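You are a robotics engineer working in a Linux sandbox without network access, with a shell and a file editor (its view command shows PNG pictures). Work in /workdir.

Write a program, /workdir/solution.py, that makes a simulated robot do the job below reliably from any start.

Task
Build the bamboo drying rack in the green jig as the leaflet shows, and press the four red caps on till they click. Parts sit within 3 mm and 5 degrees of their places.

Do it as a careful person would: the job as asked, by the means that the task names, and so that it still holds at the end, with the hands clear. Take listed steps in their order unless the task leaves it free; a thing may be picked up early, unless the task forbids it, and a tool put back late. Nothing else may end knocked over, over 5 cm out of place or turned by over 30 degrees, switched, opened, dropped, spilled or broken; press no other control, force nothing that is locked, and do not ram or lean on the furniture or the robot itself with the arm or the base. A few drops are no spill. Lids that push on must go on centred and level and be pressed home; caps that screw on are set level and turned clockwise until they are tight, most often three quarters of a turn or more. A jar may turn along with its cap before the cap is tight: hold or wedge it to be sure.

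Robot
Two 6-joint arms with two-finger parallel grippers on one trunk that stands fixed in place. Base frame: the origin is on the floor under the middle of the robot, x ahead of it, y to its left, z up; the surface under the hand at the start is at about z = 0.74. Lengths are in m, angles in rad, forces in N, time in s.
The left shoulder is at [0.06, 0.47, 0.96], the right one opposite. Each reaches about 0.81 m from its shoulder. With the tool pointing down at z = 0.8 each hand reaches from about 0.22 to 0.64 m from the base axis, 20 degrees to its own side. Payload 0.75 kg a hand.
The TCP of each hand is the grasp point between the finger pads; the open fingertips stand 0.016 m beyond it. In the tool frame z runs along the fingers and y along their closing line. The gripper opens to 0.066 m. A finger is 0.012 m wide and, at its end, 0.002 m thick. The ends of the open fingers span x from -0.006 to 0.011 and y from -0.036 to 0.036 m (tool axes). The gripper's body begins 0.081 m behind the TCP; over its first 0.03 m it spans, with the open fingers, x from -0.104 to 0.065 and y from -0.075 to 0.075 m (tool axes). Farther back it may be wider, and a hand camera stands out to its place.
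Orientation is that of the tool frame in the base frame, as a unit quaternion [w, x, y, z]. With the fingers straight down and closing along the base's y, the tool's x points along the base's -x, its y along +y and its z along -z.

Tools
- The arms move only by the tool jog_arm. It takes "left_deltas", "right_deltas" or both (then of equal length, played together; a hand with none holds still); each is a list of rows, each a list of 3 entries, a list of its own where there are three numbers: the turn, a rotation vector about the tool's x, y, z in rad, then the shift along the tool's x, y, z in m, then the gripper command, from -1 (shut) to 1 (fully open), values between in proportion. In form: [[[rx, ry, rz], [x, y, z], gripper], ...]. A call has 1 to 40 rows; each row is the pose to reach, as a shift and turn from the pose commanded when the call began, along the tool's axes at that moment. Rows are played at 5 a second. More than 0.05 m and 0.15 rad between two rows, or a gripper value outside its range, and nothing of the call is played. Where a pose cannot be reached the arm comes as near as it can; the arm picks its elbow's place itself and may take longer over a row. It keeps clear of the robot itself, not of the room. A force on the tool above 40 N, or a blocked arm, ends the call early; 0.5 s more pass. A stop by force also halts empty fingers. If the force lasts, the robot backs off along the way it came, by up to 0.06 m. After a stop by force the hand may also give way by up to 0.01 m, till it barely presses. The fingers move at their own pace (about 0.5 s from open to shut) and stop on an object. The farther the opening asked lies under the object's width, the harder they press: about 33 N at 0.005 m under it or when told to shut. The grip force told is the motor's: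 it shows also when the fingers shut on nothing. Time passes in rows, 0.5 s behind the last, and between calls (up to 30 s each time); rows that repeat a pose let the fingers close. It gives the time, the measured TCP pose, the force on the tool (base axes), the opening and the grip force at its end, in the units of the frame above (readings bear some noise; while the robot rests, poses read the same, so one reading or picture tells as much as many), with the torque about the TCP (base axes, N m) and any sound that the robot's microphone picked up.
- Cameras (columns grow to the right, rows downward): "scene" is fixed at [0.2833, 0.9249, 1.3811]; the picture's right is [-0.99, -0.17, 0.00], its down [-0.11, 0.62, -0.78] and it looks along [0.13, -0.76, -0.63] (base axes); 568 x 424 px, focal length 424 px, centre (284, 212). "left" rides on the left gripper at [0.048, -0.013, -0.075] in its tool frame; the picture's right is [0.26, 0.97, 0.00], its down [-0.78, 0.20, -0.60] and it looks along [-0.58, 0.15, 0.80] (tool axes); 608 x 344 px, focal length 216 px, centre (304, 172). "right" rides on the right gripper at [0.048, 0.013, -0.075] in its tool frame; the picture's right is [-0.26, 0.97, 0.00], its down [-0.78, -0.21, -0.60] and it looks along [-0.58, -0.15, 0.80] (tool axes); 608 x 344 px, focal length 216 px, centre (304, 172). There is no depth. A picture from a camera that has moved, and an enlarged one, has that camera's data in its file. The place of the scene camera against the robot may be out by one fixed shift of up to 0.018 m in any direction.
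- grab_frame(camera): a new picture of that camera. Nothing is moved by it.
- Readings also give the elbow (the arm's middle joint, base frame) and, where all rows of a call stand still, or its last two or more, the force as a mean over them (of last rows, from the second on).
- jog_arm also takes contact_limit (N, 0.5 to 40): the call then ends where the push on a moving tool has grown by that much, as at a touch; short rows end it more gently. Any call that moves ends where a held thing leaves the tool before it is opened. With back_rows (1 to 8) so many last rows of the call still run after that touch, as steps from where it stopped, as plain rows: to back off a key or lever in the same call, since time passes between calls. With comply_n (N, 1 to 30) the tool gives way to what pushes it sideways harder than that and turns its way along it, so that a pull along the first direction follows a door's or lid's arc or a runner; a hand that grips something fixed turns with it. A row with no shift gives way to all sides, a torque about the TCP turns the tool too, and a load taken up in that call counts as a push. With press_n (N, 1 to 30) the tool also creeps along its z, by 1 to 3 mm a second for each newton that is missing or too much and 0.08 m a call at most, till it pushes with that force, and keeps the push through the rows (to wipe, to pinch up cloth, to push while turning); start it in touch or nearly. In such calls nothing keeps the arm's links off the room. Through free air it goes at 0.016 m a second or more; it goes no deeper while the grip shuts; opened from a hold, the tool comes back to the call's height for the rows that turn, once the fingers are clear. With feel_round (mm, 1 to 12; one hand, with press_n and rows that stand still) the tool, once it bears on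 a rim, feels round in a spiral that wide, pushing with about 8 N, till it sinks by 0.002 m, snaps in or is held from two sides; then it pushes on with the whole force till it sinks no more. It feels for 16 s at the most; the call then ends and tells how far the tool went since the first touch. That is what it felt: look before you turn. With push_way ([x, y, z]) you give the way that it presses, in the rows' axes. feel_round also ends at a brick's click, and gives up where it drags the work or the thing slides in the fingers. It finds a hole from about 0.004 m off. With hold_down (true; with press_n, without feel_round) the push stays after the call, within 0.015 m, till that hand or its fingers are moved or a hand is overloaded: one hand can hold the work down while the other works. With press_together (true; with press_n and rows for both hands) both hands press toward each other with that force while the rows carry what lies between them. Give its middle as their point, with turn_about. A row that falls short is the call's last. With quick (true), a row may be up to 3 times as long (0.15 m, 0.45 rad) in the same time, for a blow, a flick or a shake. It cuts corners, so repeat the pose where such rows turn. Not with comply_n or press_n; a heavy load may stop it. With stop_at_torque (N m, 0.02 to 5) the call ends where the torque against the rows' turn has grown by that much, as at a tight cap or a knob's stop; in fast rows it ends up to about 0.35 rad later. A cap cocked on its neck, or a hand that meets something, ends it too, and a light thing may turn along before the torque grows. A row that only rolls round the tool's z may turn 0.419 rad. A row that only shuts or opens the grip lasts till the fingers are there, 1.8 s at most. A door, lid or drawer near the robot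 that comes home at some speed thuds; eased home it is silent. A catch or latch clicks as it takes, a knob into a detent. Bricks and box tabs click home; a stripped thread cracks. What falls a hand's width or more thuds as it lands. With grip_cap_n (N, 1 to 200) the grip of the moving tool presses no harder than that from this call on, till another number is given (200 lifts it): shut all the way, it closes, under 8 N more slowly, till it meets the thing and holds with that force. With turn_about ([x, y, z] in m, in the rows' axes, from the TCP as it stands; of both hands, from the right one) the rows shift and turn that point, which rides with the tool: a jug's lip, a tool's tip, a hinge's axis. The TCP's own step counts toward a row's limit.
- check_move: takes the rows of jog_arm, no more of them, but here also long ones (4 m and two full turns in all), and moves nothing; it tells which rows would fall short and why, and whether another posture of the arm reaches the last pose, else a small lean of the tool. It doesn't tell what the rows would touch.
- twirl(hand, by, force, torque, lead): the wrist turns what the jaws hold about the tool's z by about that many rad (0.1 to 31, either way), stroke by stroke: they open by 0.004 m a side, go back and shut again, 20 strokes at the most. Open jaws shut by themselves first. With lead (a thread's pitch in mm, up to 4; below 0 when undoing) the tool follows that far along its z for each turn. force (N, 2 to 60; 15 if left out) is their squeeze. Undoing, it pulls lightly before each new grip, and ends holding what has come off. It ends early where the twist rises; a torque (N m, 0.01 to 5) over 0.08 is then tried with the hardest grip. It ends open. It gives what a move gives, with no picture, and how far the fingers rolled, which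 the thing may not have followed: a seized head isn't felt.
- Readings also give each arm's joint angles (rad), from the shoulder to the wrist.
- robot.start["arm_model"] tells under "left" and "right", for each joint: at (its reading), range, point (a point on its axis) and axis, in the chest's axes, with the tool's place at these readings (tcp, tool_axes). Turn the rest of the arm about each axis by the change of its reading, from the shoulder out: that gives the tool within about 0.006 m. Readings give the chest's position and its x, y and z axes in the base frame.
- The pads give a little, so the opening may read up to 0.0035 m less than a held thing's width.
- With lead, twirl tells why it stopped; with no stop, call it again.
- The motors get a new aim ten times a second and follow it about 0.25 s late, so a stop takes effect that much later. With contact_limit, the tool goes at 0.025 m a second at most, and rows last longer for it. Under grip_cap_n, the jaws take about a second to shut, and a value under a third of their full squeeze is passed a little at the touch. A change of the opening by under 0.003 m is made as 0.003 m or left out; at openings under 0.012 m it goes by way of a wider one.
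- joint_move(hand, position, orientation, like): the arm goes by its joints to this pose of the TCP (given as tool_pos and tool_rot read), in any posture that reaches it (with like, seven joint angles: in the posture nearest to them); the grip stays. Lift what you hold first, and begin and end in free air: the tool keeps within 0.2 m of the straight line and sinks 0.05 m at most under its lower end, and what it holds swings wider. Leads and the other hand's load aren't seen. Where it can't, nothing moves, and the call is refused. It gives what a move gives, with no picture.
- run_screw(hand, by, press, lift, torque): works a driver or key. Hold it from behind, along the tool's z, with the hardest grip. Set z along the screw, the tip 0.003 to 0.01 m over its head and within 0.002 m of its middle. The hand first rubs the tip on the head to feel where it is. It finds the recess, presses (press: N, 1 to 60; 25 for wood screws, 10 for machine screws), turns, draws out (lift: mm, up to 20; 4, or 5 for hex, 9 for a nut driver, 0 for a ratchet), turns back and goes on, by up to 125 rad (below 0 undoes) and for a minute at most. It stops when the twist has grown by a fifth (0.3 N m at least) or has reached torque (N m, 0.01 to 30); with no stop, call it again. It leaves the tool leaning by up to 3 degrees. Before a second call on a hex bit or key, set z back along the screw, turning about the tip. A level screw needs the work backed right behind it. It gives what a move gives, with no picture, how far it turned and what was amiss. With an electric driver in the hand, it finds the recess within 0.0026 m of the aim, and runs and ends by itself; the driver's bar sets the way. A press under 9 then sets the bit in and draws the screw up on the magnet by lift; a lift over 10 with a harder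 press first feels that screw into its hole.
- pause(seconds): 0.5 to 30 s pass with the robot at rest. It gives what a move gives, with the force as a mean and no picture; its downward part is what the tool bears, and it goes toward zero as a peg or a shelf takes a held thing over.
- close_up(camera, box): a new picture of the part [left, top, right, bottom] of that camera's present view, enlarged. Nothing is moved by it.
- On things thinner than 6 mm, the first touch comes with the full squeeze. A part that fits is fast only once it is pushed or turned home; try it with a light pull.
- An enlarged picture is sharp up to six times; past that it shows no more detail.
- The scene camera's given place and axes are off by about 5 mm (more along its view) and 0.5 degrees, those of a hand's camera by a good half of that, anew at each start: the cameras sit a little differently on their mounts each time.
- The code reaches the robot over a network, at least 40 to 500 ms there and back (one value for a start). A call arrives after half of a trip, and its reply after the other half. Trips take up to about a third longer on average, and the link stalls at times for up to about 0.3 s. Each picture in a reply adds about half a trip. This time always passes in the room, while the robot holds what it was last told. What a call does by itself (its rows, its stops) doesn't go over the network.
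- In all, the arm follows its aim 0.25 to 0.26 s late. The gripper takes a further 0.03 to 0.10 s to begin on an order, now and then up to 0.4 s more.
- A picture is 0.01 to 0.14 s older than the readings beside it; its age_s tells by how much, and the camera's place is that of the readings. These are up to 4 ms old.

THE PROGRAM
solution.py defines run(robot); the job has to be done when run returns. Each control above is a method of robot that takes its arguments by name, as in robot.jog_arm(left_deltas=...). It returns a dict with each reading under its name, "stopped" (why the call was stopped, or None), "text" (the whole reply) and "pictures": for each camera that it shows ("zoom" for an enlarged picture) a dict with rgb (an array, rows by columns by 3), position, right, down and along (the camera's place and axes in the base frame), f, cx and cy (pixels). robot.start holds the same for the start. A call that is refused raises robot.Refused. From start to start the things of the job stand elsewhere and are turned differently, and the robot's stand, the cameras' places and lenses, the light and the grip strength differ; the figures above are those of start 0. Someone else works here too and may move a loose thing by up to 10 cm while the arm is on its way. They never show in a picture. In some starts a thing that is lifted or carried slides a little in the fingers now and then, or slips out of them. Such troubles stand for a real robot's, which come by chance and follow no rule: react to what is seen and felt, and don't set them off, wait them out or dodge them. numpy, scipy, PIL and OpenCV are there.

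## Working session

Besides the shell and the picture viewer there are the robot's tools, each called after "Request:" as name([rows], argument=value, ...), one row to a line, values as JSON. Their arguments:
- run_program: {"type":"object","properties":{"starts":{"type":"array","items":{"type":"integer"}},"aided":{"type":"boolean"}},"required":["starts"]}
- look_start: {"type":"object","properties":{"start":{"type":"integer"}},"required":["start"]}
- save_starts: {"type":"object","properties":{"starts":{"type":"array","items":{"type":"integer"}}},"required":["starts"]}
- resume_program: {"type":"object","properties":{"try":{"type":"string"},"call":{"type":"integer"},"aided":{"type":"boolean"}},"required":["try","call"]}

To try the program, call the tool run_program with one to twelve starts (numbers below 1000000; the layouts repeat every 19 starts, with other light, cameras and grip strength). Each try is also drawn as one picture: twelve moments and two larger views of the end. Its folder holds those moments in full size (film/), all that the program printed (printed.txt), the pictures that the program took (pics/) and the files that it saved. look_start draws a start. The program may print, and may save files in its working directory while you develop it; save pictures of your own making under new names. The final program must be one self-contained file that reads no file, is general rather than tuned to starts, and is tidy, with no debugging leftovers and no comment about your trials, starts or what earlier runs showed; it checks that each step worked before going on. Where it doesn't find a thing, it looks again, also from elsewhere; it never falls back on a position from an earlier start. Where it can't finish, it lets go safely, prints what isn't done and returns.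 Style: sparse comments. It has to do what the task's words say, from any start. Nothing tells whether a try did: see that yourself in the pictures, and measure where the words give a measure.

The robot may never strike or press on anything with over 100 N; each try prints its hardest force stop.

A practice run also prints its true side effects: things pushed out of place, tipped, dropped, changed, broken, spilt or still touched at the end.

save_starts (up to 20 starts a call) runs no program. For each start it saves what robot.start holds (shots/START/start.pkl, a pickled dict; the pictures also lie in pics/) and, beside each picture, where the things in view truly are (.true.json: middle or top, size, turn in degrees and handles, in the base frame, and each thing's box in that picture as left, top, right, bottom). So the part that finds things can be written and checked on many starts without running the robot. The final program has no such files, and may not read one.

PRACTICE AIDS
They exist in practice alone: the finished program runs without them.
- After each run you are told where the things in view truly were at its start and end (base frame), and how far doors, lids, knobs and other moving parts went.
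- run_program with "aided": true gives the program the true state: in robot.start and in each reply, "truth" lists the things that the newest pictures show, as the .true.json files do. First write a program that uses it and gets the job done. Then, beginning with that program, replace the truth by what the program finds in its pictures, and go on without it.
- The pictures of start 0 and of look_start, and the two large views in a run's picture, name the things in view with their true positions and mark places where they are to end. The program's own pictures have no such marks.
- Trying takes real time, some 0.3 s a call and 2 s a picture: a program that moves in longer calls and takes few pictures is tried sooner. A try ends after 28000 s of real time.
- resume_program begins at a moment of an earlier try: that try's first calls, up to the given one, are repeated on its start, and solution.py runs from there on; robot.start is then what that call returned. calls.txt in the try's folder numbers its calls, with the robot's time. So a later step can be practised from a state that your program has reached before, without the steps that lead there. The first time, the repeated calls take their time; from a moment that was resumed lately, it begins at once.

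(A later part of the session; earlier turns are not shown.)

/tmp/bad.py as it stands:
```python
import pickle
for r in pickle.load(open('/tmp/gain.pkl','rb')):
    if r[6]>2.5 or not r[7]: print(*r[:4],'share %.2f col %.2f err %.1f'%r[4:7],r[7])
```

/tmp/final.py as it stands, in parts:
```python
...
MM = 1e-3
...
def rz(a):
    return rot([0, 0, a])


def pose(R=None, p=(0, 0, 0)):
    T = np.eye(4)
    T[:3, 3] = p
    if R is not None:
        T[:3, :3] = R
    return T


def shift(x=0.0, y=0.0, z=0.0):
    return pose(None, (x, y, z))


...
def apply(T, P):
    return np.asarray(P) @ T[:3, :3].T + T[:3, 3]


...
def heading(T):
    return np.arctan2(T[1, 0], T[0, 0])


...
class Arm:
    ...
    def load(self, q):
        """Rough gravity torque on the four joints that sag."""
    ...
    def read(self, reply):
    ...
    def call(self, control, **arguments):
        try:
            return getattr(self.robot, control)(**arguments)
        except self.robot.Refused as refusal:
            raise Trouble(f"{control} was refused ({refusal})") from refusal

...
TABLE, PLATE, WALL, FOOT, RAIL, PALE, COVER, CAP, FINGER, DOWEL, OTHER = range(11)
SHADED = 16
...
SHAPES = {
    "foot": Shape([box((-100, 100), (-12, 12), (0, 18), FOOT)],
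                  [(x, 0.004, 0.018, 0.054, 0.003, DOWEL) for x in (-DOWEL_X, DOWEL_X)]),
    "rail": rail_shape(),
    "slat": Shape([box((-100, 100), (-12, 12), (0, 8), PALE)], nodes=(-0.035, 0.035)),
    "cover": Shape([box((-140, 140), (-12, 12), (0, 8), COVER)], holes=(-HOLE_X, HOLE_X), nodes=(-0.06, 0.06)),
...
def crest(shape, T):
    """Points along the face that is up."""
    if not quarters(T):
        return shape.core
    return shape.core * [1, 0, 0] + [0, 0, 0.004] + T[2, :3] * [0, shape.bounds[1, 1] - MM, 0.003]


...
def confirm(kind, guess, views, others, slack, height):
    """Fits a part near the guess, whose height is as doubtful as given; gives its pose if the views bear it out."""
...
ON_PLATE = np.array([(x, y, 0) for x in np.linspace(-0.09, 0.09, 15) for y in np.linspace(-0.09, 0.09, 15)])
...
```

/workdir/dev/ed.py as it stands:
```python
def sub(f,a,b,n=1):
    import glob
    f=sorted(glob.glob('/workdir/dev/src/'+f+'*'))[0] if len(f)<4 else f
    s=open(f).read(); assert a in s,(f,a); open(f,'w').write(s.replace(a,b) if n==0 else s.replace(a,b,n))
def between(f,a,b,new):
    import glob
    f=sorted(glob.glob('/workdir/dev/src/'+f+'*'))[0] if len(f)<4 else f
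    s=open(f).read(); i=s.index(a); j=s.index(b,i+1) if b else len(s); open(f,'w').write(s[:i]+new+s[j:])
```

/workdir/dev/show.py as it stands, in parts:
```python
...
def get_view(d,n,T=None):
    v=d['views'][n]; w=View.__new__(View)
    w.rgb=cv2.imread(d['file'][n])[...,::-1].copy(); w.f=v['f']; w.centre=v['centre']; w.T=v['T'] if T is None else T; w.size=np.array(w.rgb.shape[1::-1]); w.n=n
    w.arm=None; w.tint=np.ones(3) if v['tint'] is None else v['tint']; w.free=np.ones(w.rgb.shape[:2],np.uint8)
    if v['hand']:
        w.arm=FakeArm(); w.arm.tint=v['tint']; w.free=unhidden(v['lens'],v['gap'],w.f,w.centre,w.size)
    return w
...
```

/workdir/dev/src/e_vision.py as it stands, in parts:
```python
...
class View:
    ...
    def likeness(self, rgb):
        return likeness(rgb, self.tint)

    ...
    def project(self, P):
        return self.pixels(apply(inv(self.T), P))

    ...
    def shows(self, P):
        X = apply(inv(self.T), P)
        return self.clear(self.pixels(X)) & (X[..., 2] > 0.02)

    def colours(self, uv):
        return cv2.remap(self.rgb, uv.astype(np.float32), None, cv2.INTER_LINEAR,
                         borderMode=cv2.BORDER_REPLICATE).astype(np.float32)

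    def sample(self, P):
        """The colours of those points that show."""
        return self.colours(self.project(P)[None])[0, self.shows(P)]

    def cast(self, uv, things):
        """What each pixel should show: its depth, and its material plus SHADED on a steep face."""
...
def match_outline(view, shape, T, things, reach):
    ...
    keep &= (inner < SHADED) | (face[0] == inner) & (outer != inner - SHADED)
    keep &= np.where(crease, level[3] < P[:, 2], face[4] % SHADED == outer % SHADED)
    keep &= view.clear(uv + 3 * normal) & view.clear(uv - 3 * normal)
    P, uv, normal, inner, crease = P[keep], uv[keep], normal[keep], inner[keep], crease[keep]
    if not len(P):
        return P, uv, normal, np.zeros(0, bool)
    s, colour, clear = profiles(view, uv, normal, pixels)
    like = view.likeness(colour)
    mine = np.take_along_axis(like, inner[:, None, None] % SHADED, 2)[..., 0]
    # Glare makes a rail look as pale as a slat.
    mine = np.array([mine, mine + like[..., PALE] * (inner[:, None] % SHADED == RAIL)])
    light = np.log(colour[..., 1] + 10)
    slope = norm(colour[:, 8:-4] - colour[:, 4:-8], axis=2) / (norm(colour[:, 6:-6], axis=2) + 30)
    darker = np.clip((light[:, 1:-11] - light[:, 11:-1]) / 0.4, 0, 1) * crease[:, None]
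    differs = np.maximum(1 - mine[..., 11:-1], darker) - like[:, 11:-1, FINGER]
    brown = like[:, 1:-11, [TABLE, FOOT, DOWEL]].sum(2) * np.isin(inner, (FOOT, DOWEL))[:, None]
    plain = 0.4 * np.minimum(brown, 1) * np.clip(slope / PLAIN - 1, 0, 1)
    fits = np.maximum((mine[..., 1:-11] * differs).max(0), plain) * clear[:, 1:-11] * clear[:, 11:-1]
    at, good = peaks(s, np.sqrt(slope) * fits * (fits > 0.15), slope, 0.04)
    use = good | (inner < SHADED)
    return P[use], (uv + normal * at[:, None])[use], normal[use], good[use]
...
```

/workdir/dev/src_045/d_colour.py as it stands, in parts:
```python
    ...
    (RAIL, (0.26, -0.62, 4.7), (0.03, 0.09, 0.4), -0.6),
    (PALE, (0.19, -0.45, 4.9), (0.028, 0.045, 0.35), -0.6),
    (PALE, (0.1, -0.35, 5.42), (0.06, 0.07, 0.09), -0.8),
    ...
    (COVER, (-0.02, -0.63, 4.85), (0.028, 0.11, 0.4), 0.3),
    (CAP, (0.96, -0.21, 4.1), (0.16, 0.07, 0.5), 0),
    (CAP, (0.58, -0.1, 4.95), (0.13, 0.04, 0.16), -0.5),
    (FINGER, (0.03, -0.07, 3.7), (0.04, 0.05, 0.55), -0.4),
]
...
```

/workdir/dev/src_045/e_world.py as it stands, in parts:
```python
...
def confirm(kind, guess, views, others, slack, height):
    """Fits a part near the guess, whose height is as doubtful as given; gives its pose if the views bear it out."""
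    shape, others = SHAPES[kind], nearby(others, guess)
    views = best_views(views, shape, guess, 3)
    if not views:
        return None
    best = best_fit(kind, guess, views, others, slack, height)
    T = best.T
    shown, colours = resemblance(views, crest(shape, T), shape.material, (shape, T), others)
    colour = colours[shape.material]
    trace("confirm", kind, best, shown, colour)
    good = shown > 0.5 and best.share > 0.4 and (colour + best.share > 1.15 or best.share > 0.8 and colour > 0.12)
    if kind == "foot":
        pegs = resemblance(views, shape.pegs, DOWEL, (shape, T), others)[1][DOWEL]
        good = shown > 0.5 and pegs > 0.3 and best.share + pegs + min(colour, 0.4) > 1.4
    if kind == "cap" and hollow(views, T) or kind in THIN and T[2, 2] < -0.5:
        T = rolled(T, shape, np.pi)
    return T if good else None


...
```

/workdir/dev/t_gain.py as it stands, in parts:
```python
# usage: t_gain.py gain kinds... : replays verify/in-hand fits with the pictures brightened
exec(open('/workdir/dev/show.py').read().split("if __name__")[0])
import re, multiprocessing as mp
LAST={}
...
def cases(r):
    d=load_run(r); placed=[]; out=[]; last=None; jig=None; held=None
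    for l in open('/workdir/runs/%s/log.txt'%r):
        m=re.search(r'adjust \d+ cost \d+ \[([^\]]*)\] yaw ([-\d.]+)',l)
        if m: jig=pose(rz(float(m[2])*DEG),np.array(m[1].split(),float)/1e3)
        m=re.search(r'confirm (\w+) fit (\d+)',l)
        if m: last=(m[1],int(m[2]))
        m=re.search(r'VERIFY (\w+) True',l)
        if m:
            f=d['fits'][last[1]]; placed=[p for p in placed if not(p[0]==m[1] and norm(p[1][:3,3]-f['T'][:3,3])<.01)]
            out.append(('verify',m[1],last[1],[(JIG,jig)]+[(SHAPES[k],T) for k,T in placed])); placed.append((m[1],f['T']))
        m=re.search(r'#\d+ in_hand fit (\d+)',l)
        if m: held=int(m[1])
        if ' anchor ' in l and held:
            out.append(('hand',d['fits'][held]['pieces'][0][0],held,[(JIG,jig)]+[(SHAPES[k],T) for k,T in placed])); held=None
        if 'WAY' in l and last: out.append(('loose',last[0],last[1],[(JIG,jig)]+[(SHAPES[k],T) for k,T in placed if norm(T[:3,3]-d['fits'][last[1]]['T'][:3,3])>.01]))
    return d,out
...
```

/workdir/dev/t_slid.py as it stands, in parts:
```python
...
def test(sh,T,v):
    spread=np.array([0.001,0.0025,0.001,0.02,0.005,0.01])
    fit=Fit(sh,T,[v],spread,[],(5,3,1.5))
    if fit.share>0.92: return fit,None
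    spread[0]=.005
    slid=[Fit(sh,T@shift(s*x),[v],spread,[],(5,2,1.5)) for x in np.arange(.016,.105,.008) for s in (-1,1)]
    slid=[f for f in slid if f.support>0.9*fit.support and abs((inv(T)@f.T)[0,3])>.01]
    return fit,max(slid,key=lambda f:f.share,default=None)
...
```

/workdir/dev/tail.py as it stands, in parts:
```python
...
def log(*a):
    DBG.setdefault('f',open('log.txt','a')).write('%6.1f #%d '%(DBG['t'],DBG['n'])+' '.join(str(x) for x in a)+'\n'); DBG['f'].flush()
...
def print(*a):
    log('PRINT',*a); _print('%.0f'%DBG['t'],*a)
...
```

```bash
cd /workdir; export OMP_NUM_THREADS=1 OPENBLAS_NUM_THREADS=1; cat > dev/t_wash.py <<'EOF'
exec(open('/workdir/dev/t_gain.py').read().split("if __name__")[0].replace("exec(open('/workdir/dev/show.py').read().split(\"","",1) if 0 else open('/workdir/dev/t_gain.py').read().rsplit("if __name__",1)[0])
out={}
for r in [os.path.basename(r) for p in '044_start7* 044_start8* 044_start93 048_start12* 045_start1* 043_start7* 042_start6*'.split() for r in sorted(glob.glob('/workdir/runs/'+p))]:
    d,cs=cases(r); lev={}
    for f in d['fits'][:80]:
        if f['pieces'][0][0]=='jig' and f['share']>.6:
            n,T,_,_=f['views'][0]; c=get_view(d,n,T).sample(apply(f['T'],ON_PLATE))
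            if len(c)>30: lev.setdefault(d['views'][n]['hand'],[]).append(np.median(c[:,1]))
    lev={h:np.median(x) for h,x in lev.items()}
    for what,kind,i,others in cs:
        if what=='hand': continue
        f=d['fits'][i]; sh=SHAPES[kind]
        for n,T,_,_ in f['views']:
            v=get_view(d,n,T); P=apply(f['T'],crest(sh,f['T'])); uv=v.project(P)
            dep,face=v.cast(uv,[(sh,f['T'])]); seen=v.shows(P)&(face==sh.material)&(dep<=v.cast(uv,others)[0])
            c=v.colours(uv[None])[0][seen]
            out.setdefault(kind,[]).append(np.c_[c,np.tile(np.r_[v.tint,lev[d['views'][n]['hand']]],(len(c),1))])
pickle.dump({k:np.vstack(x) for k,x in out.items()},open('/workdir/dev/wash.pkl','wb'))
EOF
python dev/t_wash.py; cat > dev/t_wash2.py <<'EOF'
exec(open('/workdir/dev/lib.py').read())
np.set_printoptions(precision=2)
W=pickle.load(open('/workdir/dev/wash.pkl','rb'))
names='TABLE PLATE WALL FOOT RAIL PALE COVER CAP FINGER DOWEL OTHER'.split()
for level in (0,90,180,210):
    for k,x in W.items():
        c=np.clip(x[:,:3]*(level/x[:,6:] if level else 1),0,255); like=likeness(c,x[:,3:6]); m=like.mean(0); m[DOWEL]=0
        bad=like[:,SHAPES[k].material]<.4; l=np.log(c*x[:,3:6]+8); F=np.c_[l[:,0]-l[:,1],l[:,2]-l[:,1],l[:,1]][bad&(c.max(1)>240)]
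        print(level,k.ljust(5),' '.join('%s %.2f'%(names[i],m[i]) for i in np.argsort(-m)[:4] if m[i]>.02).ljust(48),*(('clipped&bad %.2f'%(len(F)/len(c)),F.mean(0),F.std(0),np.corrcoef(F.T)[[0,0,1],[1,2,2]]) if len(F)>20 else ()))
EOF
python dev/t_wash2.py
```

```text
0 foot  FOOT 0.54 TABLE 0.36 WALL 0.07                  
0 rail  RAIL 0.64 PALE 0.22 TABLE 0.06 OTHER 0.04        clipped&bad 0.01 [ 0.16 -0.44  5.39] [0.04 0.06 0.06] [-0.4  -0.66  0.14]
0 slat  PALE 0.91 RAIL 0.07                             
0 cover COVER 0.94 OTHER 0.03 PALE 0.02                 
0 cap   CAP 0.95 OTHER 0.05                             
90 foot  FOOT 0.44 TABLE 0.43 WALL 0.11                  
90 rail  RAIL 0.58 PALE 0.21 TABLE 0.09 FOOT 0.07        
90 slat  PALE 0.76 RAIL 0.07 OTHER 0.06 COVER 0.04       
90 cover COVER 0.95 OTHER 0.04                           
90 cap   CAP 0.92 OTHER 0.08                             
180 foot  FOOT 0.56 TABLE 0.33 WALL 0.06 OTHER 0.02        clipped&bad 0.05 [ 0.22 -0.27  5.33] [0.04 0.04 0.05] [-0.44 -0.74  0.35]
180 rail  RAIL 0.57 PALE 0.28 OTHER 0.07 TABLE 0.04        clipped&bad 0.20 [ 0.15 -0.48  5.42] [0.07 0.1  0.08] [ 0.05 -0.87 -0.11]
180 slat  PALE 0.92 RAIL 0.06                             
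180 cover COVER 0.87 PALE 0.09 OTHER 0.04                  clipped&bad 0.06 [ 0.01 -0.42  5.56] [0.04 0.07 0.03] [-0.06 -0.28  0.18]
180 cap   CAP 0.93 OTHER 0.06                              clipped&bad 0.01 [ 0.2  -0.11  5.36] [0.05 0.02 0.05] [-0.74 -0.74  0.55]
210 foot  FOOT 0.54 TABLE 0.28 PALE 0.09 WALL 0.04         clipped&bad 0.23 [ 0.2  -0.29  5.38] [0.07 0.05 0.08] [-0.48 -0.88  0.48]
210 rail  RAIL 0.45 PALE 0.37 OTHER 0.10 COVER 0.04        clipped&bad 0.41 [ 0.11 -0.49  5.48] [0.08 0.12 0.08] [-0.1 -0.9  0.1]
210 slat  PALE 0.93 RAIL 0.05                              clipped&bad 0.00 [ 0.18 -0.52  5.38] [0.11 0.09 0.11] [ 0.1  -0.94 -0.09]
210 cover COVER 0.75 PALE 0.20 OTHER 0.05                  clipped&bad 0.17 [ 0.03 -0.41  5.57] [0.04 0.11 0.01] [-0.28 -0.15  0.09]
210 cap   CAP 0.87 OTHER 0.09                              clipped&bad 0.05 [ 0.19 -0.13  5.39] [0.07 0.02 0.07] [-0.61 -0.83  0.57]
```

```bash
cd /workdir; export OMP_NUM_THREADS=1 OPENBLAS_NUM_THREADS=1; python - <<'EOF'
exec(open('dev/ed.py').read())
sub('d_','''    (PALE, (0.19, -0.45, 4.9)''','''    (RAIL, (0.15, -0.64, 5.44), (0.07, 0.08, 0.07), 0),
    (PALE, (0.19, -0.45, 4.9)''')
sub('d_','''    (CAP, (0.96, -0.21, 4.1)''','''    (COVER, (0, -0.5, 5.56), (0.035, 0.07, 0.04), 0),
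    (CAP, (0.96, -0.21, 4.1)''')
sub('d_','''    (FINGER, (0.03''','''    (CAP, (0.25, -0.12, 5.33), (0.09, 0.035, 0.1), -0.5),
    (FINGER, (0.03''')
EOF
python dev/t_wash2.py | cut -c1-70
```

```text
0 foot  FOOT 0.54 TABLE 0.36 WALL 0.07                  
0 rail  RAIL 0.64 PALE 0.21 TABLE 0.06 OTHER 0.04        clipped&bad 0
0 slat  PALE 0.90 RAIL 0.07                              clipped&bad 0
0 cover COVER 0.93 OTHER 0.03 RAIL 0.02                 
0 cap   CAP 0.95 OTHER 0.05                             
90 foot  FOOT 0.44 TABLE 0.43 WALL 0.11                  
90 rail  RAIL 0.58 PALE 0.21 TABLE 0.09 FOOT 0.07        
90 slat  PALE 0.75 RAIL 0.07 OTHER 0.06 COVER 0.04       
90 cover COVER 0.95 OTHER 0.04                           
90 cap   CAP 0.92 OTHER 0.08                             
180 foot  FOOT 0.56 TABLE 0.33 WALL 0.05 OTHER 0.02        clipped&bad
180 rail  RAIL 0.64 PALE 0.21 OTHER 0.04 TABLE 0.04        clipped&bad
180 slat  PALE 0.78 COVER 0.13 RAIL 0.08                   clipped&bad
180 cover COVER 0.81 RAIL 0.14 OTHER 0.03 PALE 0.02        clipped&bad
180 cap   CAP 0.95 OTHER 0.05                             
210 foot  FOOT 0.54 TABLE 0.27 PALE 0.08 WALL 0.04         clipped&bad
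210 rail  RAIL 0.59 PALE 0.21 COVER 0.11 OTHER 0.05        clipped&bad
210 slat  PALE 0.83 COVER 0.08 RAIL 0.07                   clipped&bad
210 cover COVER 0.79 RAIL 0.11 PALE 0.07 OTHER 0.03        clipped&bad
210 cap   CAP 0.94 OTHER 0.06                              clipped&bad
```

```bash
cd /workdir; export OMP_NUM_THREADS=1 OPENBLAS_NUM_THREADS=1; python - <<'EOF'
exec(open('dev/ed.py').read())
sub('d_','''    (RAIL, (0.15, -0.64, 5.44), (0.07, 0.08, 0.07), 0),
''','''    (RAIL, (0.18, -0.64, 5.41), (0.045, 0.08, 0.06), 0),
''')
sub('d_','''    (COVER, (0, -0.5, 5.56), (0.035, 0.07, 0.04), 0),
''','')
F='/workdir/dev/src/e_vision.py'
between(F,'''    mine = np.take_along_axis(like''','''    light = np.log(colour[..., 1] + 10)
    slope''','''    material = inner[:, None] % SHADED
    mine = np.take_along_axis(like, material[..., None], 2)[..., 0]
    # Glare makes a rail, and strong glare a cover, look as pale as a slat.
    glared = (material == RAIL) | (material == COVER) & (colour[..., 1] > 230)
    mine = np.array([mine, mine + like[..., PALE] * glared])
''')
EOF
python dev/t_wash2.py | cut -c1-60 | tail -10; R="044_start7* 044_start93 048_start12* 045_start10* 043_start7* 042_start6*"; set -f; python dev/t_gain.py 210 rail,cover,cap $R;  python /tmp/bad.py
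```

```text
180 foot  FOOT 0.56 TABLE 0.33 WALL 0.05 OTHER 0.02        c
180 rail  RAIL 0.66 PALE 0.22 OTHER 0.05 TABLE 0.04        c
180 slat  PALE 0.89 RAIL 0.08                              c
180 cover COVER 0.85 PALE 0.08 OTHER 0.04 RAIL 0.03        c
180 cap   CAP 0.95 OTHER 0.05                             
210 foot  FOOT 0.54 TABLE 0.27 PALE 0.08 WALL 0.04         c
210 rail  RAIL 0.61 PALE 0.26 OTHER 0.05 COVER 0.03        c
210 slat  PALE 0.89 RAIL 0.08                              c
210 cover COVER 0.72 PALE 0.19 OTHER 0.04 RAIL 0.04        c
210 cap   CAP 0.94 OTHER 0.06                              c
rail  loose  n  38 share [0.86 0.91 0.93] colour [0.64 0.74 0.78] err [0.1 0.2 0.6] bad 0 refused 0 | true n 38 rms [0.66 0.49 0.98 0.21] max [1.5 1.  2.1 0.5]
rail  hand   n  40 share [0.62 0.77 0.86] colour [0. 0. 0.] err [0.6 1.5 3.5] bad 2 refused 0 | true n 40 rms [0.62 1.   0.86 0.59] max [1.7 2.4 2.  1.2]
rail  verify n  35 share [0.84 0.86 0.88] colour [0.65 0.68 0.74] err [0.2 0.7 1.2] bad 0 refused 0 | true n 35 rms [0.46 0.44 0.36 0.19] max [1.2 1.  0.8 0.6]
cover loose  n  38 share [0.9  0.95 0.98] colour [0.2  0.61 0.83] err [0.1 0.2 0.9] bad 0 refused 0 | true n 38 rms [0.97 0.75 1.59 0.73] max [2.4 1.8 3.1 4.3]
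cover hand   n  40 share [0.39 0.77 0.97] colour [0. 0. 0.] err [0.4 0.8 1.4] bad 0 refused 0 | true n 40 rms [0.69 0.89 0.93 0.48] max [1.4 4.  3.9 1. ]
cover verify n  38 share [0.82 0.87 0.93] colour [0.39 0.5  0.69] err [0.1 0.3 0.8] bad 0 refused 0 | true n 38 rms [0.59 0.74 0.37 0.19] max [1.3 2.2 1.  0.4]
cap   loose  n  92 share [0.57 0.96 0.99] colour [0.73 0.9  0.95] err [0.4 0.8 1.5] bad 0 refused 0 | true n 92 rms [1.27 1.09 1.12 0.31] max [4.6 5.  2.7 1.2]
cap   hand   n  68 share [0.67 0.85 1.  ] colour [0. 0. 0.] err [0.4 0.8 1.6] bad 0 refused 0 | true n 68 rms [1.61 0.98 0.94 0.5 ] max [3.9 2.5 2.  1. ]
hand rail 044_start77 374 share 0.62 col 0.00 err 3.5 True
hand rail 043_start72 299 share 0.84 col 0.00 err 2.9 True
```

```bash
cd /workdir; export OMP_NUM_THREADS=1 OPENBLAS_NUM_THREADS=1; cat > dev/t_phantom.py <<'EOF'
exec(open('/workdir/dev/t_gain.py').read().rsplit("if __name__",1)[0])
def job2(r):
    d,cs=cases(r); res=[]
    for what,kind,i,others in cs:
        if what!='loose' or kind not in('slat','cover','foot'): continue
        f=d['fits'][i]; views=[get_view(d,n,T) for n,T,_,_ in f['views']]
        for x in (0.04,):
            g=pose(rz(heading(f['T'])),f['T'][:3,3]*[1,1,0]+[0,0,.74])@shift(x*(kind!='cover'))
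            ok=confirm('rail',g,views,others,MM,1.5*MM) is not None
            res.append((kind,*LAST['c'][:2],ok))
    return res
runs=[os.path.basename(r) for p in '044_start7* 048_start12*'.split() for r in sorted(glob.glob('/workdir/runs/'+p))]
R=sum(mp.Pool(2).map(job2,runs,1),[])
for k in ('slat','cover','foot'):
    x=np.array([r[1:] for r in R if r[0]==k],float); print(k,len(x),np.percentile(x[:,0],[50,90,100]).round(2),np.percentile(x[:,0]+x[:,1],[50,90,100]).round(2),x[:,2].sum())
EOF
SRC=src_045 python dev/t_phantom.py; python dev/t_phantom.py
```

```text
slat 49 [0.28 0.37 0.43] [0.8  1.01 1.04] 0.0
cover 13 [0.11 0.15 0.15] [0.12 0.15 0.15] 0.0
foot 19 [0.05 0.14 0.26] [0.1  0.19 0.28] 0.0
slat 49 [0.54 0.65 0.68] [1.12 1.22 1.27] 19.0
cover 13 [0.16 0.18 0.24] [0.16 0.21 0.25] 0.0
foot 19 [0.06 0.17 0.21] [0.11 0.22 0.27] 0.0
```

```bash
cd /workdir; export OMP_NUM_THREADS=1 OPENBLAS_NUM_THREADS=1; python - <<'EOF'
exec(open('dev/ed.py').read())
F='/workdir/dev/src/e_world.py'
sub(F,'''    good = shown > 0.5 and best.share > 0.4 and (colour + best.share > 1.15 or best.share > 0.8 and colour > 0.12)
''','''    enough = 1.35 if kind == "rail" else 1.15
    good = shown > 0.5 and best.share > 0.4 and (colour + best.share > enough or best.share > 0.8 and colour > 0.12)
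''')
EOF
python - <<'EOF'
s=open('/workdir/dev/t_bright.py').read().split('rows=[]')[0]; exec(s)
for run in sorted(glob.glob('/workdir/runs/04[58]_start*')):
    s=int(run.split('start')[1])
    print(s,[(int(level(cv2.imread(run+'/pics/000_%s.png'%h)[...,::-1],json.load(open(run+'/pics/000_%s.json'%h)),s)),int(cv2.imread(run+'/pics/000_%s.png'%h).mean())) for h in ('left','right','scene')])
EOF
R="044_start7* 048_start12* 045_start107"; set -f; python dev/t_gain.py 85 foot,rail,cover,cap $R;  python /tmp/bad.py
```

```text
102 [(119, 70), (138, 86), (125, 79)]
104 [(153, 90), (109, 76), (128, 92)]
106 [(159, 95), (162, 101), (150, 106)]
107 [(107, 71), (129, 79), (131, 84)]
111 [(139, 79), (147, 92), (137, 99)]
86 [(146, 88), (164, 102), (161, 116)]
89 [(113, 82), (88, 62), (109, 86)]
98 [(143, 89), (129, 88), (170, 122)]
117 [(210, 109), (139, 103), (162, 97)]
120 [(152, 88), (145, 98), (164, 117)]
123 [(113, 72), (112, 78), (0, 76)]
129 [(113, 77), (137, 78), (86, 86)]
134 [(121, 69), (109, 78), (0, 85)]
98 [(143, 89), (129, 88), (170, 122)]
foot  loose  n  21 share [0.7  0.71 0.77] colour [0.26 0.32 0.5 ] err [0.3 1.8 3.6] bad 2 refused 0 | true n 21 rms [0.59 0.49 0.96 0.65] max [1.5 1.1 3.  1.9]
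foot  hand   n  16 share [0.76 0.78 0.86] colour [0. 0. 0.] err [1.  1.5 1.6] bad 0 refused 0 | true n 16 rms [1.1  0.56 1.05 2.23] max [2.3 0.9 2.2 3.3]
foot  verify n  14 share [0.7  0.7  0.77] colour [0.24 0.26 0.43] err [0.2 0.6 2.3] bad 0 refused 0 | true n 14 rms [0.42 0.47 1.12 0.19] max [0.7 0.9 2.3 0.5]
rail  loose  n  15 share [0.9  0.91 0.93] colour [0.66 0.67 0.76] err [0.1 0.2 0.3] bad 0 refused 0 | true n 15 rms [0.67 0.56 0.98 0.15] max [1.3 1.  2.1 0.3]
rail  hand   n  16 share [0.62 0.69 0.89] colour [0. 0. 0.] err [0.3 2.3 4. ] bad 2 refused 0 | true n 16 rms [0.77 1.09 0.77 0.58] max [1.7 2.7 2.2 1.1]
rail  verify n  15 share [0.81 0.82 0.88] colour [0.52 0.54 0.59] err [0.3 0.5 1.3] bad 0 refused 0 | true n 15 rms [0.38 0.44 0.31 0.12] max [0.9 1.  0.7 0.3]
cover loose  n  15 share [0.92 0.96 0.99] colour [0.94 0.95 0.97] err [0.1 0.1 0.3] bad 0 refused 0 | true n 15 rms [0.89 0.72 1.63 1.12] max [1.6 1.7 3.  4.3]
cover hand   n  14 share [0.83 0.95 0.98] colour [0. 0. 0.] err [0.2 0.5 0.8] bad 0 refused 0 | true n 14 rms [0.64 0.44 0.59 0.43] max [1.1 1.2 1.1 0.8]
cover verify n  16 share [0.88 0.9  0.93] colour [0.85 0.9  0.93] err [0.1 0.3 1. ] bad 0 refused 0 | true n 16 rms [0.63 0.72 0.33 0.2 ] max [1.3 2.3 0.7 0.5]
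cap   loose  n  37 share [0.52 0.89 0.99] colour [0.79 0.86 0.91] err [0.4 1.1 1.6] bad 0 refused 0 | true n 37 rms [1.26 1.02 1.2  0.3 ] max [4.  3.5 2.6 1. ]
cap   hand   n  28 share [0.71 0.86 1.  ] colour [0. 0. 0.] err [0.4 0.7 0.8] bad 0 refused 0 | true n 28 rms [1.5  1.09 0.81 0.54] max [2.4 2.9 1.6 1. ]
hand rail 044_start77 363 share 0.62 col 0.00 err 4.0 True
hand rail 044_start77 374 share 0.65 col 0.00 err 3.8 True
loose foot 044_start78 130 share 0.85 col 0.92 err 3.3 True
loose foot 048_start129 130 share 0.81 col 0.89 err 3.6 True
```

```bash
cd /workdir; python - <<'EOF'
exec(open('dev/ed.py').read())
F='/workdir/dev/src/e_world.py'
sub(F,'''    enough = 1.35 if kind == "rail" else 1.15
    good = shown > 0.5 and best.share > 0.4 and (colour + best.share > enough or best.share > 0.8 and colour > 0.12)
''','''    enough, sure = (1.35, 0.74) if kind == "rail" else (1.15, 0.8)
    good = shown > 0.5 and best.share > 0.4 and (colour + best.share > enough or best.share > sure and colour > 0.12)
''')
EOF
dev/build.sh; df -h /workdir | tail -1; du -sh runs shots
```

```text
/dev/vda        252G  9.3G   72G  12% /
7.5G	runs
229M	shots
```

Request:
save_starts(starts=[1060,1061,1062,1063,1064,1065,1066,1067,1068,1069,1070,1071,1072,1073,1074,1075,1076,1077,1078,1079])

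```text
shots/1060: start.pkl, pics/000_scene.true.json, pics/000_right.true.json, pics/000_left.true.json
shots/1061: start.pkl, pics/000_scene.true.json, pics/000_right.true.json, pics/000_left.true.json
shots/1062: start.pkl, pics/000_scene.true.json, pics/000_right.true.json, pics/000_left.true.json
shots/1063: start.pkl, pics/000_scene.true.json, pics/000_right.true.json, pics/000_left.true.json
shots/1064: start.pkl, pics/000_scene.true.json, pics/000_right.true.json, pics/000_left.true.json
shots/1065: start.pkl, pics/000_scene.true.json, pics/000_right.true.json, pics/000_left.true.json
shots/1066: start.pkl, pics/000_scene.true.json, pics/000_right.true.json, pics/000_left.true.json
shots/1067: start.pkl, pics/000_scene.true.json, pics/000_right.true.json, pics/000_left.true.json
shots/1068: start.pkl, pics/000_scene.true.json, pics/000_right.true.json, pics/000_left.true.json
shots/1069: start.pkl, pics/000_scene.true.json, pics/000_right.true.json, pics/000_left.true.json
shots/1070: start.pkl, pics/000_scene.true.json, pics/000_right.true.json, pics/000_left.true.json
shots/1071: start.pkl, pics/000_scene.true.json, pics/000_right.true.json, pics/000_left.true.json
shots/1072: start.pkl, pics/000_scene.true.json, pics/000_right.true.json, pics/000_left.true.json
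shots/1073: start.pkl, pics/000_scene.true.json, pics/000_right.true.json, pics/000_left.true.json
shots/1074: start.pkl, pics/000_scene.true.json, pics/000_right.true.json, pics/000_left.true.json
shots/1075: start.pkl, pics/000_scene.true.json, pics/000_right.true.json, pics/000_left.true.json
shots/1076: start.pkl, pics/000_scene.true.json, pics/000_right.true.json, pics/000_left.true.json
shots/1077: start.pkl, pics/000_scene.true.json, pics/000_right.true.json, pics/000_left.true.json
shots/1078: start.pkl, pics/000_scene.true.json, pics/000_right.true.json, pics/000_left.true.json
shots/1079: start.pkl, pics/000_scene.true.json, pics/000_right.true.json, pics/000_left.true.json
```

Request:
save_starts(starts=[1080,1081,1082,1083,1084,1085,1086,1087,1088,1089,1090,1091,1092,1093,1094,1095,1096,1097,1098,1099])

```text
shots/1080: start.pkl, pics/000_scene.true.json, pics/000_right.true.json, pics/000_left.true.json
shots/1081: start.pkl, pics/000_scene.true.json, pics/000_right.true.json, pics/000_left.true.json
shots/1082: start.pkl, pics/000_scene.true.json, pics/000_right.true.json, pics/000_left.true.json
shots/1083: start.pkl, pics/000_scene.true.json, pics/000_right.true.json, pics/000_left.true.json
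shots/1084: start.pkl, pics/000_scene.true.json, pics/000_right.true.json, pics/000_left.true.json
shots/1085: start.pkl, pics/000_scene.true.json, pics/000_right.true.json, pics/000_left.true.json
shots/1086: start.pkl, pics/000_scene.true.json, pics/000_right.true.json, pics/000_left.true.json
shots/1087: start.pkl, pics/000_scene.true.json, pics/000_right.true.json, pics/000_left.true.json
shots/1088: start.pkl, pics/000_scene.true.json, pics/000_right.true.json, pics/000_left.true.json
shots/1089: start.pkl, pics/000_scene.true.json, pics/000_right.true.json, pics/000_left.true.json
shots/1090: start.pkl, pics/000_scene.true.json, pics/000_right.true.json, pics/000_left.true.json
shots/1091: start.pkl, pics/000_scene.true.json, pics/000_right.true.json, pics/000_left.true.json
shots/1092: start.pkl, pics/000_scene.true.json, pics/000_right.true.json, pics/000_left.true.json
shots/1093: start.pkl, pics/000_scene.true.json, pics/000_right.true.json, pics/000_left.true.json
shots/1094: start.pkl, pics/000_scene.true.json, pics/000_right.true.json, pics/000_left.true.json
shots/1095: start.pkl, pics/000_scene.true.json, pics/000_right.true.json, pics/000_left.true.json
shots/1096: start.pkl, pics/000_scene.true.json, pics/000_right.true.json, pics/000_left.true.json
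shots/1097: start.pkl, pics/000_scene.true.json, pics/000_right.true.json, pics/000_left.true.json
shots/1098: start.pkl, pics/000_scene.true.json, pics/000_right.true.json, pics/000_left.true.json
shots/1099: start.pkl, pics/000_scene.true.json, pics/000_right.true.json, pics/000_left.true.json
```

Request:
save_starts(starts=[1100,1101,1102,1103,1104,1105,1106,1107,1108,1109,1110,1111,1112,1113,1114,1115,1116,1117,1118,1119])

```text
shots/1100: start.pkl, pics/000_scene.true.json, pics/000_right.true.json, pics/000_left.true.json
shots/1101: start.pkl, pics/000_scene.true.json, pics/000_right.true.json, pics/000_left.true.json
shots/1102: start.pkl, pics/000_scene.true.json, pics/000_right.true.json, pics/000_left.true.json
shots/1103: start.pkl, pics/000_scene.true.json, pics/000_right.true.json, pics/000_left.true.json
shots/1104: start.pkl, pics/000_scene.true.json, pics/000_right.true.json, pics/000_left.true.json
shots/1105: start.pkl, pics/000_scene.true.json, pics/000_right.true.json, pics/000_left.true.json
shots/1106: start.pkl, pics/000_scene.true.json, pics/000_right.true.json, pics/000_left.true.json
shots/1107: start.pkl, pics/000_scene.true.json, pics/000_right.true.json, pics/000_left.true.json
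shots/1108: start.pkl, pics/000_scene.true.json, pics/000_right.true.json, pics/000_left.true.json
shots/1109: start.pkl, pics/000_scene.true.json, pics/000_right.true.json, pics/000_left.true.json
shots/1110: start.pkl, pics/000_scene.true.json, pics/000_right.true.json, pics/000_left.true.json
shots/1111: start.pkl, pics/000_scene.true.json, pics/000_right.true.json, pics/000_left.true.json
shots/1112: start.pkl, pics/000_scene.true.json, pics/000_right.true.json, pics/000_left.true.json
shots/1113: start.pkl, pics/000_scene.true.json, pics/000_right.true.json, pics/000_left.true.json
shots/1114: start.pkl, pics/000_scene.true.json, pics/000_right.true.json, pics/000_left.true.json
shots/1115: start.pkl, pics/000_scene.true.json, pics/000_right.true.json, pics/000_left.true.json
shots/1116: start.pkl, pics/000_scene.true.json, pics/000_right.true.json, pics/000_left.true.json
shots/1117: start.pkl, pics/000_scene.true.json, pics/000_right.true.json, pics/000_left.true.json
shots/1118: start.pkl, pics/000_scene.true.json, pics/000_right.true.json, pics/000_left.true.json
shots/1119: start.pkl, pics/000_scene.true.json, pics/000_right.true.json, pics/000_left.true.json
```

```bash
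cd /workdir
cat > dev/t_bright2.py <<'EOF'
exec(open('/workdir/dev/t_bright.py').read().split('rows=[]')[0])
rows=[]
for p in sorted(glob.glob('shots/1*/start.pkl')):
    s=int(p.split('/')[1])
    if s<1000: continue
    pics=pickle.load(open(p,'rb'))['pictures']
    for h in ('left','right'):
        rgb=np.asarray(pics[h]['rgb']); g=rgb[...,1].astype(np.float32)
        hp=np.abs(g-cv2.GaussianBlur(g,(0,0),1)); flat=cv2.blur(hp,(9,9)); noise=np.percentile(flat[g>30],10)
        sharp=np.percentile(np.abs(cv2.Laplacian(cv2.GaussianBlur(g,(0,0),.5),cv2.CV_32F)),99.5)/np.percentile(np.abs(cv2.Laplacian(cv2.GaussianBlur(g,(0,0),2),cv2.CV_32F)),99.5)
        m=rgb.reshape(-1,3).mean(0)
        rows.append((s,h=='right',s%19,level(rgb,pics[h],s),noise*10,sharp,100*m[0]/m[1],100*m[2]/m[1],pics[h]['f']))
R=np.array(rows); np.set_printoptions(precision=1)
for k,n in enumerate('level noise sharp red blue f'.split(),3):
    X=R[R[:,k]>0]; o=np.argsort(X[:,k]); print(n,'median %.1f'%np.median(X[:,k]),'low',['%d%s:%.1f'%(x[0],'LR'[int(x[1])],x[k]) for x in X[o[:4]]],'high',['%d%s:%.1f'%(x[0],'LR'[int(x[1])],x[k]) for x in X[o[-4:]]])
EOF
python dev/t_bright2.py
```

```text
level median 129.0 low ['1020L:87.0', '1007R:92.0', '1001L:92.8', '1028R:93.2'] high ['1041L:170.5', '1004R:172.0', '1074L:172.0', '1119R:195.0']
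noise median 7.6 low ['1012L:3.9', '1035R:4.0', '1105L:4.0', '1038R:4.1'] high ['1020L:14.1', '1038L:14.4', '1072R:14.4', '1042L:14.4']
sharp median 8.0 low ['1115L:3.5', '1035R:3.7', '1043R:3.8', '1074R:4.2'] high ['1075L:15.5', '1020R:15.7', '1065R:16.0', '1072R:16.3']
red median 110.3 low ['1117R:99.7', '1004L:100.3', '1050L:100.3', '1031L:100.7'] high ['1116R:121.2', '1049R:121.2', '1013R:121.5', '1089R:121.6']
blue median 79.0 low ['1049R:69.9', '1116R:70.0', '1056L:70.9', '1102R:71.5'] high ['1117R:86.9', '1000R:87.1', '1101L:87.2', '1092L:89.9']
f median 216.3 low ['1000L:216.3', '1000R:216.3', '1001L:216.3', '1001R:216.3'] high ['1118L:216.3', '1118R:216.3', '1119L:216.3', '1119R:216.3']
```

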